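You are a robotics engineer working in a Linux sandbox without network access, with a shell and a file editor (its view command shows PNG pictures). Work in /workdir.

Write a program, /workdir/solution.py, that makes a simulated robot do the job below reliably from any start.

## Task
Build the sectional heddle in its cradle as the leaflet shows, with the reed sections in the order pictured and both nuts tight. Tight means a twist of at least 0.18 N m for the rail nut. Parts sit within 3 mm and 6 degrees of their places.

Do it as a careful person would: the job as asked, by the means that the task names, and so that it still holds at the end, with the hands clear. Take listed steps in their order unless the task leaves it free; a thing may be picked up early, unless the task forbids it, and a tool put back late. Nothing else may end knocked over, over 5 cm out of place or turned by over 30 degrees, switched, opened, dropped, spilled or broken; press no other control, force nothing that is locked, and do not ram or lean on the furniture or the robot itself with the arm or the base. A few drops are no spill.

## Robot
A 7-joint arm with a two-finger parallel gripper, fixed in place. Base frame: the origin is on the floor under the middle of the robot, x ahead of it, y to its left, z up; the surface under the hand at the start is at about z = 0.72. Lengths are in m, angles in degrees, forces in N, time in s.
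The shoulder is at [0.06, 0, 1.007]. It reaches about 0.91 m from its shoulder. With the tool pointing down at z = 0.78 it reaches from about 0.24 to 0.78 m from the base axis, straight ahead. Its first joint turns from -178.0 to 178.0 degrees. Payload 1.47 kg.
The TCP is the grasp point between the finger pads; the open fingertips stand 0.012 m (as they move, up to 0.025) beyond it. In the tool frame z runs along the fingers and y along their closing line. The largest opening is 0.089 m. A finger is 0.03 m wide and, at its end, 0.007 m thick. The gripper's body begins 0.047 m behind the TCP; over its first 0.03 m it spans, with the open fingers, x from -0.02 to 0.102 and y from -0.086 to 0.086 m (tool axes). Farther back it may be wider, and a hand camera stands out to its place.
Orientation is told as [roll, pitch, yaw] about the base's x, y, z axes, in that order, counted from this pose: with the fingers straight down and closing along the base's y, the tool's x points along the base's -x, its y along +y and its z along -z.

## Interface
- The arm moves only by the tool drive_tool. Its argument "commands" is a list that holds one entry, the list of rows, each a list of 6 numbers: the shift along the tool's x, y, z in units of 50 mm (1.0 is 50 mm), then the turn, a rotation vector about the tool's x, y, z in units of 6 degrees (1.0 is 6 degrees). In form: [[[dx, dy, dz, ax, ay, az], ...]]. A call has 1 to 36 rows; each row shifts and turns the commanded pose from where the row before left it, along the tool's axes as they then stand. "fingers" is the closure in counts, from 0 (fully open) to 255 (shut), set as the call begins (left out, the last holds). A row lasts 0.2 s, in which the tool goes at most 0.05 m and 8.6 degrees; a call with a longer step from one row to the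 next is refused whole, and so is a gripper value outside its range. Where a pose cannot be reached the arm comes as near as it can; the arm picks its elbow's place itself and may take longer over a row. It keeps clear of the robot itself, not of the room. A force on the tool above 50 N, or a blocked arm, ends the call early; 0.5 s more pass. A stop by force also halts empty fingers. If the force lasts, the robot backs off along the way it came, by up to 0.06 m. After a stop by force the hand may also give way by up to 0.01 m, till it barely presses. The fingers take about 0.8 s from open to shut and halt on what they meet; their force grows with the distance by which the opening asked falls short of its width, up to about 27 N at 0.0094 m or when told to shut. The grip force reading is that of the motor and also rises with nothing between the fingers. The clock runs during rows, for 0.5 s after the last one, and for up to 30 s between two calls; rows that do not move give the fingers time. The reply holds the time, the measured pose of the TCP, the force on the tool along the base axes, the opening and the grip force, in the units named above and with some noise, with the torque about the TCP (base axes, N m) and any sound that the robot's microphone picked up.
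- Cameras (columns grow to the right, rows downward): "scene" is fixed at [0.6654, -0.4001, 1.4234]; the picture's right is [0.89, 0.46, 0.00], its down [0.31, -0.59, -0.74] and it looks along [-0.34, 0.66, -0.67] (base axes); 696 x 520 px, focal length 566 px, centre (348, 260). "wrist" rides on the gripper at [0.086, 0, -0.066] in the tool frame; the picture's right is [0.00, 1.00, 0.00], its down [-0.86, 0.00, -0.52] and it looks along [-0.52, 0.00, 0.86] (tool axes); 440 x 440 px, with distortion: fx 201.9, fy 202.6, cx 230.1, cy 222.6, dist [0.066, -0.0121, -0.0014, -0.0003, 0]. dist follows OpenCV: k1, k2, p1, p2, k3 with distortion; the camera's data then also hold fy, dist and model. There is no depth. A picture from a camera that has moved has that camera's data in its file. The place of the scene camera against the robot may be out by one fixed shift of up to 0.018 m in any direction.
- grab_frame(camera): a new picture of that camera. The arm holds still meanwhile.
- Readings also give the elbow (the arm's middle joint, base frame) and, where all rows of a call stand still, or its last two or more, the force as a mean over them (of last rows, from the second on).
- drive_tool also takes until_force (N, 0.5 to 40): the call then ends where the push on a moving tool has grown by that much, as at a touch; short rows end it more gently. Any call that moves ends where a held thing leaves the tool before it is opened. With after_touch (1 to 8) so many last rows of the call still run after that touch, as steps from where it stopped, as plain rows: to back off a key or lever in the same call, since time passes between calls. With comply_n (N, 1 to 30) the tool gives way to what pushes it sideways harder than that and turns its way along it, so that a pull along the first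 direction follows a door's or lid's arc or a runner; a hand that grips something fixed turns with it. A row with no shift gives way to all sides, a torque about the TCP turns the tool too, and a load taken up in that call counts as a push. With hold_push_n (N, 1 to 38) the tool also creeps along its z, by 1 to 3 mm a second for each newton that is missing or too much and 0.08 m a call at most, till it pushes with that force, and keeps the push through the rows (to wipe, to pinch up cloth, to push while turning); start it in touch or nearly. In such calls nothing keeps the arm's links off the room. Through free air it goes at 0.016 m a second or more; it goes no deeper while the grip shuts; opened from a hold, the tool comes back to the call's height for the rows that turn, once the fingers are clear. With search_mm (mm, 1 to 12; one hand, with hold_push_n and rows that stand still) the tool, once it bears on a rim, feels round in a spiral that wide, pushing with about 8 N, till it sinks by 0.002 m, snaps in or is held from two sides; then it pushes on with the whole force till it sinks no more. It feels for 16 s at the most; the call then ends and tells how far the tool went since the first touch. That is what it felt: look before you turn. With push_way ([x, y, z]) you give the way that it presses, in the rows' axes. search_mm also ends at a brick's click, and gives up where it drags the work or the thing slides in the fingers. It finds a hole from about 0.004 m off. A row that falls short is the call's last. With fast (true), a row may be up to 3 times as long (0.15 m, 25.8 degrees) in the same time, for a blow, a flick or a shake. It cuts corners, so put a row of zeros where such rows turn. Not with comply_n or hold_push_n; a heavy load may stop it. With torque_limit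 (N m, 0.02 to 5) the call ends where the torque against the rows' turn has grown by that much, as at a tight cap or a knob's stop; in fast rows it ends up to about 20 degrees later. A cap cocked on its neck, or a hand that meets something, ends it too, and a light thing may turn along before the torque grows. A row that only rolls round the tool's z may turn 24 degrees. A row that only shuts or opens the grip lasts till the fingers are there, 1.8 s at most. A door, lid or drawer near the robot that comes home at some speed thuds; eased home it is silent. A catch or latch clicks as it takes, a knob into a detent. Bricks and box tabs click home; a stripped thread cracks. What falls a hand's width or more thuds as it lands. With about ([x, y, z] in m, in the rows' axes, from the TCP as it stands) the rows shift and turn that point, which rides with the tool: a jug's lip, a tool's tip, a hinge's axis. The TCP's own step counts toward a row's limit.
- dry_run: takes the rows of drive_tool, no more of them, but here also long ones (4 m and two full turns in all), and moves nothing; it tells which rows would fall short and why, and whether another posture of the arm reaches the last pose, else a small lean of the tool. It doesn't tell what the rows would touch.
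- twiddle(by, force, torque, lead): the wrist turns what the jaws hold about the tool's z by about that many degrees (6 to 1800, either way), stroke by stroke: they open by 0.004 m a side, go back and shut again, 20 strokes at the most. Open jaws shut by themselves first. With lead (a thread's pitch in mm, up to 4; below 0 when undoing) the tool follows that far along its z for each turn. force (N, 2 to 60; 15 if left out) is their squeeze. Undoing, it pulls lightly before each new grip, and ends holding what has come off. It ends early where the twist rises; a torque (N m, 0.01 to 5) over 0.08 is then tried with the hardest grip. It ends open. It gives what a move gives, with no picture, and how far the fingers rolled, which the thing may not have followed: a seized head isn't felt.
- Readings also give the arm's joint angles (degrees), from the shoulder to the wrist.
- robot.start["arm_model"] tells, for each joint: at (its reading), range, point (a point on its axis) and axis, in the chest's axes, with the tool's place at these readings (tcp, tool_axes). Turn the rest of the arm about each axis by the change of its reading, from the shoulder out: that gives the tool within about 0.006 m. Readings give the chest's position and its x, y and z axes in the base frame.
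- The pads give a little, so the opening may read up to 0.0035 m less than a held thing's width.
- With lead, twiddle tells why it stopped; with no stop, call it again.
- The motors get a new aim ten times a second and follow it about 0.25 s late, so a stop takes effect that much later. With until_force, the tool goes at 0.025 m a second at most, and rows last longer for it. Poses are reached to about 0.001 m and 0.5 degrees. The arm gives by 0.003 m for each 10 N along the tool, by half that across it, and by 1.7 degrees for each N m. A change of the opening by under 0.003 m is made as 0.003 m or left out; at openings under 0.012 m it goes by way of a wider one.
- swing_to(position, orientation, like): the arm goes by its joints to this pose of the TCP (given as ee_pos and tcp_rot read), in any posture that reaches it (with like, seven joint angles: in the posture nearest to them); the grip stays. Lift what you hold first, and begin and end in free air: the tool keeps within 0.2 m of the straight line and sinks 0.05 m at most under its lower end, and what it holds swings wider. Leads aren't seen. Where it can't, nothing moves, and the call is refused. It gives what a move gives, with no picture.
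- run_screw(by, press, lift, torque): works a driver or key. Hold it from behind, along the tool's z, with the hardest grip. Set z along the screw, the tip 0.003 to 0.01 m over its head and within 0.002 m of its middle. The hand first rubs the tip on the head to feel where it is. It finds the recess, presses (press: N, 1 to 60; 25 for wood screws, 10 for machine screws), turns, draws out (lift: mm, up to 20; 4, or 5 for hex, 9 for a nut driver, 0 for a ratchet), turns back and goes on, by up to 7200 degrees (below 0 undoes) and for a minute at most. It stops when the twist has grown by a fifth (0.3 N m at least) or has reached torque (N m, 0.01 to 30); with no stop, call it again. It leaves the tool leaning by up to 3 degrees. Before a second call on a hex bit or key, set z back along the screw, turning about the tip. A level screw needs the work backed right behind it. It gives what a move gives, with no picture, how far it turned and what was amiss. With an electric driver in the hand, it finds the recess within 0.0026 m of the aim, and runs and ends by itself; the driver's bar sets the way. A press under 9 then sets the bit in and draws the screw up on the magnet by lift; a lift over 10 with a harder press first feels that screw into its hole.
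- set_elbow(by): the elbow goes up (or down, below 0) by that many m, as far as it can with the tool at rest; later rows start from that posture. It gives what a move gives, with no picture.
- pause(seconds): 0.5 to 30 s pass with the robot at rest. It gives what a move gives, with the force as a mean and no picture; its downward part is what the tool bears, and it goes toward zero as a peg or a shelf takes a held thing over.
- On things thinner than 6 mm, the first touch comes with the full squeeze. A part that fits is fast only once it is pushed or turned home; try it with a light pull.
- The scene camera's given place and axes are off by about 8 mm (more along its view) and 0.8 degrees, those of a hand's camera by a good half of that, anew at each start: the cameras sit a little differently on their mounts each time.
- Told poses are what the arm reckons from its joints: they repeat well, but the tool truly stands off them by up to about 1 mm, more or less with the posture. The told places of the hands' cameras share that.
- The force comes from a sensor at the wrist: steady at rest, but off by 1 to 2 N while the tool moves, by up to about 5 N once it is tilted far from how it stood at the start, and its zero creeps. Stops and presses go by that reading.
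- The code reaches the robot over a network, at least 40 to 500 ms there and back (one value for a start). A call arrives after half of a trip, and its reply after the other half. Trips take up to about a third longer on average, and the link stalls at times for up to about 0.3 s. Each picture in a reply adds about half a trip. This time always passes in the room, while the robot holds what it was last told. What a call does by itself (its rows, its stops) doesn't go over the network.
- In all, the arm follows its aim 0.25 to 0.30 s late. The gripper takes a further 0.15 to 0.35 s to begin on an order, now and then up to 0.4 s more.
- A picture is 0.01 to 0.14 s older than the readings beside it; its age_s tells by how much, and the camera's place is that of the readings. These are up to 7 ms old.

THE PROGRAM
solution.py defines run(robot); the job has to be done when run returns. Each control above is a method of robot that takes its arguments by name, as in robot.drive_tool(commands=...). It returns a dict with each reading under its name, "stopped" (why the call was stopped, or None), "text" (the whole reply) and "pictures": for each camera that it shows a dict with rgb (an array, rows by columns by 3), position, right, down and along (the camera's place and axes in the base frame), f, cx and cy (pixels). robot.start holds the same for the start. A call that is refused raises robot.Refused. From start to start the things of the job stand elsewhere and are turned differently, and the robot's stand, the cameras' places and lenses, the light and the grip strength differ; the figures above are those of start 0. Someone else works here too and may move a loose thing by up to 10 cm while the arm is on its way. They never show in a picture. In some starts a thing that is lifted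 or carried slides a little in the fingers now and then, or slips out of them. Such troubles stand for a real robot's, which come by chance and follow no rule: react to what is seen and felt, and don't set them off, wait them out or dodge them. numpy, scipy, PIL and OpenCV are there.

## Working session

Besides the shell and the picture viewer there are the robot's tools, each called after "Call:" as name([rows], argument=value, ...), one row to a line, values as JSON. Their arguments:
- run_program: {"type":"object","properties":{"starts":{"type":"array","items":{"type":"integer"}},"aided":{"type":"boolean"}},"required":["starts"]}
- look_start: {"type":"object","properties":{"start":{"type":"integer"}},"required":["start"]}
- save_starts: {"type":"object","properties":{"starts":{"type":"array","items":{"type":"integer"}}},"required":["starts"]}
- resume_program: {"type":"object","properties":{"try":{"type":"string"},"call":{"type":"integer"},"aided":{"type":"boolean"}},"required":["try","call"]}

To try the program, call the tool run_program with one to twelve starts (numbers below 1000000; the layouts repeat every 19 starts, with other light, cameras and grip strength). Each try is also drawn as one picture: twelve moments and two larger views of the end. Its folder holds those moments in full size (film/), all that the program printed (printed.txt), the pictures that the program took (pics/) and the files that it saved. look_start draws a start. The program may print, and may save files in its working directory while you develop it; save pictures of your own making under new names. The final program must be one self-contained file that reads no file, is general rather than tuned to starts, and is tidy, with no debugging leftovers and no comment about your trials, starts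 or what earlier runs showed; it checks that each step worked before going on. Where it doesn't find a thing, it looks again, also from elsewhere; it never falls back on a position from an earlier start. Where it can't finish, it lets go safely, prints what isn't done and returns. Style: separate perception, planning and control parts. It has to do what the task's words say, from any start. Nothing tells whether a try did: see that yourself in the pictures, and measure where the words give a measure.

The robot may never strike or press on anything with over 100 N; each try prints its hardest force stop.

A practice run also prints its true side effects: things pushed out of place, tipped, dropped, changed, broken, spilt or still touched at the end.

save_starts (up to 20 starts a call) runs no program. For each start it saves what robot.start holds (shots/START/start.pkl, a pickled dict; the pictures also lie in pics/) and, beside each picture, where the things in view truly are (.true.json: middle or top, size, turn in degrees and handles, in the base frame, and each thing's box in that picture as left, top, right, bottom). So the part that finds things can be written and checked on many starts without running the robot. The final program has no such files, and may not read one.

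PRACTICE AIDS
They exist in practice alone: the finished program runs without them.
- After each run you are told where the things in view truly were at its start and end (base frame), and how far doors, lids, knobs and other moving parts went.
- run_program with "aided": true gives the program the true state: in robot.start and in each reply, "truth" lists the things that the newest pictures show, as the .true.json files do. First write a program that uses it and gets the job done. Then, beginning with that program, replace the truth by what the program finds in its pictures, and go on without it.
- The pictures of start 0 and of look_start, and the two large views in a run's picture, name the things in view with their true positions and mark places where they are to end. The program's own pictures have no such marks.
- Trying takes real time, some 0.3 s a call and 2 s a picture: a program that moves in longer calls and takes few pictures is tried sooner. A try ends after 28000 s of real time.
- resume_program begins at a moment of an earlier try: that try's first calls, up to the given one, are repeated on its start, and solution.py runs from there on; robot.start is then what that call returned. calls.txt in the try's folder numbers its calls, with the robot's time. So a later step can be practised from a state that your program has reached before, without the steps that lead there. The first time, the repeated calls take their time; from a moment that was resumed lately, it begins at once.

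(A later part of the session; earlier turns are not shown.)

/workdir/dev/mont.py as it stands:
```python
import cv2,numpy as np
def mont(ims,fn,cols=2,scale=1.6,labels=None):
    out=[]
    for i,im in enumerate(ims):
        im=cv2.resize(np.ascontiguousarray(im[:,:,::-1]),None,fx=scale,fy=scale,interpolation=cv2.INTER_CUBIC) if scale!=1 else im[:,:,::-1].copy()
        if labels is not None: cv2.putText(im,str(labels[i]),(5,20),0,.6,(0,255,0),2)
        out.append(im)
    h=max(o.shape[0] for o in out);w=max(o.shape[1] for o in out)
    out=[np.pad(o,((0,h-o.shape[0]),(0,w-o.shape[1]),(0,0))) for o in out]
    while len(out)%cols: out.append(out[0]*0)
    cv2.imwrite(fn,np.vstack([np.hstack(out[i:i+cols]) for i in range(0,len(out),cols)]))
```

Call:
run_program(starts=[0], aided=true)

```text
start 0: the program ran to its end; ended at 124 s after 85 calls; force stops 0; side effects: sh nut1 is still touched; picture: runs/006_start0/film.png
truly, at the start (base frame, m): studded rail middle [0.453, 0.405, 0.789], turned -41.0 degrees; blue reed section middle [0.24, 0.502, 0.775], turned -45.0 degrees; white reed section middle [0.668, 0.181, 0.775], turned -45.0 degrees; yellow reed section middle [0.134, 0.396, 0.775], turned -45.0 degrees; yellow reed section middle [0.562, 0.074, 0.775], turned -45.0 degrees; white reed section middle [0.293, 0.555, 0.775], turned -45.0 degrees; blue reed section middle [0.509, 0.021, 0.775], turned -45.0 degrees; end post middle [0.177, 0.587, 0.759], turned -45.0 degrees; end post middle [0.7, 0.064, 0.759], turned -45.0 degrees; grooved rail middle [0.32, 0.211, 0.731], turned 146.0 degrees; rail nut middle [0.105, 0.529, 0.726], turned -154.0 degrees; rail nut middle [0.681, 0.023, 0.726], turned -113.0 degrees;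 red reed section middle [0.187, 0.449, 0.775], turned -45.0 degrees; heddle cradle middle [0.417, 0.304, 0.73], turned -45.0 degrees
truly, at the end (base frame, m): studded rail middle [0.453, 0.405, 0.789], turned -41.0 degrees; white reed section middle [0.668, 0.181, 0.775], turned -45.0 degrees; yellow reed section middle [0.562, 0.074, 0.775], turned -45.0 degrees; blue reed section middle [0.509, 0.021, 0.775], turned -45.0 degrees; end post middle [0.75, 0.113, 0.759], turned -45.0 degrees; rail nut middle [0.627, -0.329, 1.351], turned 87.0 degrees
 [38.6, 1.9, 0.4, 157.0, 0.3, 20.9, -107.3] t 76.6 [] 1.9
rows stopped in row 4: the force on the tool changed by as much as was asked; the commanded pose now lies on the row's line, as far along as the tool got [0.3199, 0.2116, 0.749] [-0.7, 0.4, 1.0] [0.02, 0.04, -0.01] 0.026 26.9
rows None [0.3197, 0.2113, 0.749] [-0.7, 0.3, 0.1] [-0.04, -0.09, 0.0] 0.0476 0.0
rows None [0.3209, 0.2101, 0.9491] [-0.6, 0.4, -0.3] [-0.06, -0.08, -0.01] 0.0476 0.2
go err [ 0.05  1.22 -0.6 ] [-0.21  0.49  0.2 ] None F [-0.6, 0.6, 0.1] gap 0.0476 J [13.8, 32.4, -16.1, 76.4, 8.8, 72.9, -137.9] t 85.3 [] 1.4
go err [ 0.    0.38 -0.9 ] [ 0.07 -0.35 -0.2 ] None F [-0.5, 0.5, -0.2] gap 0.0476 J [26.2, 22.4, -35.1, 95.2, 14.0, 66.4, -57.1] t 88.5 [] 1.4
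go err [-0.45 -0.28  0.3 ] [-0.07  0.21  0.1 ] None F [-0.8, 0.2, -0.1] gap 0.0476 J [33.1, 40.7, -44.0, 81.5, 28.8, 69.5, 30.9] t 91.7 [] 1.7
go err [1.06 0.01 0.8 ] [-0.07 -0.07  0.1 ] None F [-0.5, 0.2, 0.4] gap 0.0476 J [32.9, 51.6, -39.9, 78.9, 34.6, 61.9, 32.4] t 93.2 [] 0.7
rows None [0.6996, 0.0644, 0.8049] [-0.7, 0.2, 0.2] [-0.02, -0.1, 0.0] 0.018 26.4
rows None [0.699, 0.0648, 1.0053] [-0.6, 0.4, 0.1] [-0.05, -0.08, 0.0] 0.018 27.4
refused it found no way there; nothing moved
rows None [0.699, 0.0648, 1.005] [-0.7, 0.4, -0.1] [-0.05, -0.09, -0.01] 0.018 26.9
refused it found no way there; nothing moved
go err [ 0.97 -0.69 -0.2 ] [ 0.07 -0.35  0.  ] None F [-0.7, 0.0, 0.0] gap 0.018 J [26.2, 62.6, -35.8, 53.6, 33.2, 71.9, 41.6] t 102.9 [] 1.8
rows stopped in row 4: the force on the tool changed by as much as was asked; the commanded pose now lies on the row's line, as far along as the tool got [0.7497, 0.1135, 0.8047] [-1.0, 0.3, 0.2] [-0.06, -0.13, 0.0] 0.018 26.9
rows None [0.7498, 0.1135, 0.8047] [-0.8, 0.4, 0.1] [-0.05, -0.12, 0.0] 0.0468 0.1
rows None [0.7489, 0.114, 0.8846] [-0.6, 0.4, -0.9] [-0.06, -0.08, 0.0] 0.0468 0.0
go err [-0.35 -0.58  0.1 ] [-0.07  0.07 -0.  ] None F [-0.7, 0.2, 0.2] gap 0.0468 J [32.3, 41.3, -42.1, 83.3, 28.7, 66.5, 30.9] t 109.4 [] 0.9
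go err [ 0.95 -0.18  0.1 ] [ 0.14 -0.14 -0.1 ] None F [-0.7, 0.2, 0.4] gap 0.0468 J [28.5, 51.9, -34.7, 87.0, 34.7, 52.0, 27.5] t 111.0 [] 0.8
rows None [0.6811, 0.0234, 0.7468] [-0.9, 0.3, 0.0] [-0.03, -0.13, 0.0] 0.0256 27.0
rows None [0.681, 0.0229, 0.9878] [-0.6, 0.2, -0.5] [-0.02, -0.08, -0.01] 0.0256 26.8
swing None [45.0, 23.9, -74.8, 104.5, -135.1, 65.6, 63.8] 121.9
rows None [0.6203, -0.3144, 1.3364] [-1.3, 0.3, -0.9] [-0.01, 0.12, 0.11] 0.0256 26.8
```

```bash
cd /workdir; cat runs/006*/printed.txt | cut -c1-170;  python3 -c "
import pickle,sys,glob
sys.path.insert(0,'dev')
from mont import *
L=pickle.load(open('runs/006_start0/log.pkl','rb'))
S=[(i,n,r['pictures']['scene']['rgb']) for i,(n,r) in enumerate(L) if 'scene' in r['pictures']]
W=[(i,n,r['pictures']['wrist']['rgb']) for i,(n,r) in enumerate(L) if 'wrist' in r['pictures']]
mont([s[2] for s in S[:6]],'v/m0.png',2,1,[s[:2] for s in S[:6]])
mont([s[2] for s in S[6:]],'v/m1.png',2,1,[s[:2] for s in S[6:]])
mont([s[2] for s in W],'v/m2.png',5,.75,[s[:2] for s in W])
"
```

```text
swing None [-70.2, -18.2, 42.0, 138.8, 119.1, 70.0, -168.8] 3.7
rows None [0.5903, -0.0615, 1.1226] [-0.1, 0.5, -0.8] [0.06, -0.09, -0.08] 0.0888 0.0
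rows None [0.5903, -0.0615, 1.1226] [-0.1, 0.4, -0.8] [0.06, -0.09, -0.07] 0.0 19.9
rows None [0.5907, -0.0613, 1.1231] [-0.4, 0.6, -0.9] [0.07, -0.11, -0.12] 0.0 19.9
rows None [0.5907, -0.0613, 1.1231] [-0.5, 0.6, -0.9] [0.07, -0.12, -0.12] 0.0432 0.0
rows None [0.5907, -0.0613, 1.1231] [-0.5, 0.6, -0.8] [0.06, -0.1, -0.12] 0.0888 0.0
swing None [-16.8, 7.4, 26.6, 106.8, -3.6, 66.5, -124.1] 20.2
go err [-0.56  0.01  0.7 ] [-0.07  0.21  0.1 ] None F [-0.6, 0.4, -0.1] gap 0.0296 J [-14.6, 18.5, 24.2, 118.1, -10.5, 45.7, -119.3] t 21.8 [] 0.8
rows None [0.5609, 0.074, 0.8362] [-0.2, 0.3, -0.3] [-0.04, -0.03, -0.01] 0.008 27.0
rows None [0.561, 0.0742, 0.8665] [-0.1, 0.3, -0.6] [-0.04, 0.0, -0.01] 0.008 26.4
rows None [0.5617, 0.0742, 0.9865] [-0.3, 0.2, -0.7] [-0.02, -0.04, 0.0] 0.008 26.8
swing None [-53.6, 6.6, -3.1, 91.4, 91.0, 84.4, -139.9] 31.6
rows None [0.554, -0.3158, 1.3099] [-0.6, 0.8, -1.3] [0.07, -0.12, -0.15] 0.008 27.4
rows None [0.5539, -0.3159, 1.3098] [-0.5, 0.6, -1.3] [0.07, -0.12, -0.12] 0.008 26.8
swing None [-15.1, 7.2, 24.8, 106.9, -3.3, 66.3, -124.1] 39.7
go err [-0.66  0.61  0.4 ] [ 0.   0.  -0.1] None F [-0.2, 0.4, -0.5] gap 0.008 J [-13.6, 15.7, 23.3, 117.2, -8.2, 48.6, -120.6] t 41.3 [] 1.2
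rows None [0.5609, 0.0746, 0.8603] [-0.2, 0.1, -0.4] [-0.01, -0.03, -0.01] 0.008 26.5
rows stopped in row 6: the force on the tool changed by as much as was asked; the commanded pose now lies on the row's line, as far along as the tool got [0.5613, 0.0748,
rows None [0.5614, 0.0747, 0.8362] [-0.3, 0.3, -0.3] [-0.04, -0.04, 0.0] 0.03 0.0
rows None [0.5608, 0.0742, 0.9558] [-0.4, 0.2, -0.8] [-0.02, -0.05, 0.01] 0.03 0.1
go err [-0.43 -0.56  1.3 ] [0.06 0.08 0.1 ] None F [-0.5, 0.2, 0.0] gap 0.0468 J [2.6, -26.1, 35.2, 149.1, 18.4, 54.1, -122.1] t 51.3 [] 1.1
go err [ 0.47 -0.36  0.2 ] [-0.25  0.17  0.1 ] None F [0.2, 0.4, -0.1] gap 0.0472 J [-4.3, 6.3, 40.7, 156.2, -12.4, 19.8, -98.3] t 52.9 [] 0.8
rows None [0.3213, 0.2104, 0.7492] [-0.8, 0.0, 0.1] [-0.18, -0.25, -0.11] 0.026 27.1
rows None [0.3216, 0.2103, 0.7786] [-0.3, 0.4, -1.4] [-0.06, -0.05, -0.01] 0.026 27.4
rows None [0.3217, 0.2111, 1.0191] [-0.1, 0.5, -1.4] [-0.07, -0.02, -0.01] 0.026 27.0
refused it found no way there; nothing moved
rows None [0.3216, 0.2109, 1.0188] [-0.2, 0.4, -1.4] [-0.06, -0.03, -0.01] 0.026 26.3
go err [-119.64  134.24  -88.51] [0. 0. 0.] None F [-0.5, 0.6, -1.5] gap 0.026 J [-12.1, 34.7, 8.3, 24.3, -5.7, 121.3, -154.4] t 66.0 [] 3.5
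rows None [0.5905, -0.0915, 1.2143] [-0.7, 0.5, -1.3] [-0.08, -0.1, -0.01] 0.026 27.1
go err [-119.44  134.34  -88.91] [ 20.75 -13.94   0.  ] None F [-0.6, 0.3, -1.3] gap 0.026 J [-12.2, 34.6, 8.3, 24.5, -5.7, 121.2, -154.3] t 68.7 [] 0.9
rows None [0.5905, -0.0915, 1.2143] [-0.6, 0.3, -1.3] [-0.05, -0.09, -0.01] 0.026 26.8
go err [ 0.07 -0.67 -0.33] [ 0.08 -0.06 -0.  ] None F [-0.5, 0.3, -1.6] gap 0.026 J [-23.4, 12.4, 6.0, 65.5, -1.5, 102.2, -163.9] t 71.9 [] 1.5
swing None [38.7, -28.2, 0.4, 134.8, -0.1, 73.2, -107.0] 74.4
go err [-0.63 -0.06 -0.1 ] [ 0.22 -0.03 -0.1 ] None F [-0.5, 0.2, -1.1] gap 0.026 J [38.6, 1.9, 0.4, 157.0, 0.3, 20.9, -107.3] t 76.6 [] 1.9
rows stopped in row 4: the force on the tool changed by as much as was asked; the commanded pose now lies on the row's line, as far along as the tool got [0.3199, 0.2116,
rows None [0.3197, 0.2113, 0.749] [-0.7, 0.3, 0.1] [-0.04, -0.09, 0.0] 0.0476 0.0
rows None [0.3209, 0.2101, 0.9491] [-0.6, 0.4, -0.3] [-0.06, -0.08, -0.01] 0.0476 0.2
go err [ 0.05  1.22 -0.6 ] [-0.21  0.49  0.2 ] None F [-0.6, 0.6, 0.1] gap 0.0476 J [13.8, 32.4, -16.1, 76.4, 8.8, 72.9, -137.9] t 85.3 [] 1.4
go err [ 0.    0.38 -0.9 ] [ 0.07 -0.35 -0.2 ] None F [-0.5, 0.5, -0.2] gap 0.0476 J [26.2, 22.4, -35.1, 95.2, 14.0, 66.4, -57.1] t 88.5 [] 1.4
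go err [-0.45 -0.28  0.3 ] [-0.07  0.21  0.1 ] None F [-0.8, 0.2, -0.1] gap 0.0476 J [33.1, 40.7, -44.0, 81.5, 28.8, 69.5, 30.9] t 91.7 [] 1.7
go err [1.06 0.01 0.8 ] [-0.07 -0.07  0.1 ] None F [-0.5, 0.2, 0.4] gap 0.0476 J [32.9, 51.6, -39.9, 78.9, 34.6, 61.9, 32.4] t 93.2 [] 0.7
rows None [0.6996, 0.0644, 0.8049] [-0.7, 0.2, 0.2] [-0.02, -0.1, 0.0] 0.018 26.4
rows None [0.699, 0.0648, 1.0053] [-0.6, 0.4, 0.1] [-0.05, -0.08, 0.0] 0.018 27.4
refused it found no way there; nothing moved
rows None [0.699, 0.0648, 1.005] [-0.7, 0.4, -0.1] [-0.05, -0.09, -0.01] 0.018 26.9
refused it found no way there; nothing moved
go err [ 0.97 -0.69 -0.2 ] [ 0.07 -0.35  0.  ] None F [-0.7, 0.0, 0.0] gap 0.018 J [26.2, 62.6, -35.8, 53.6, 33.2, 71.9, 41.6] t 102.9 [] 1.8
rows stopped in row 4: the force on the tool changed by as much as was asked; the commanded pose now lies on the row's line, as far along as the tool got [0.7497, 0.1135,
rows None [0.7498, 0.1135, 0.8047] [-0.8, 0.4, 0.1] [-0.05, -0.12, 0.0] 0.0468 0.1
rows None [0.7489, 0.114, 0.8846] [-0.6, 0.4, -0.9] [-0.06, -0.08, 0.0] 0.0468 0.0
go err [-0.35 -0.58  0.1 ] [-0.07  0.07 -0.  ] None F [-0.7, 0.2, 0.2] gap 0.0468 J [32.3, 41.3, -42.1, 83.3, 28.7, 66.5, 30.9] t 109.4 [] 0.9
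go err [ 0.95 -0.18  0.1 ] [ 0.14 -0.14 -0.1 ] None F [-0.7, 0.2, 0.4] gap 0.0468 J [28.5, 51.9, -34.7, 87.0, 34.7, 52.0, 27.5] t 111.0 [] 0.8
rows None [0.6811, 0.0234, 0.7468] [-0.9, 0.3, 0.0] [-0.03, -0.13, 0.0] 0.0256 27.0
rows None [0.681, 0.0229, 0.9878] [-0.6, 0.2, -0.5] [-0.02, -0.08, -0.01] 0.0256 26.8
swing None [45.0, 23.9, -74.8, 104.5, -135.1, 65.6, 63.8] 121.9
rows None [0.6203, -0.3144, 1.3364] [-1.3, 0.3, -0.9] [-0.01, 0.12, 0.11] 0.0256 26.8
```

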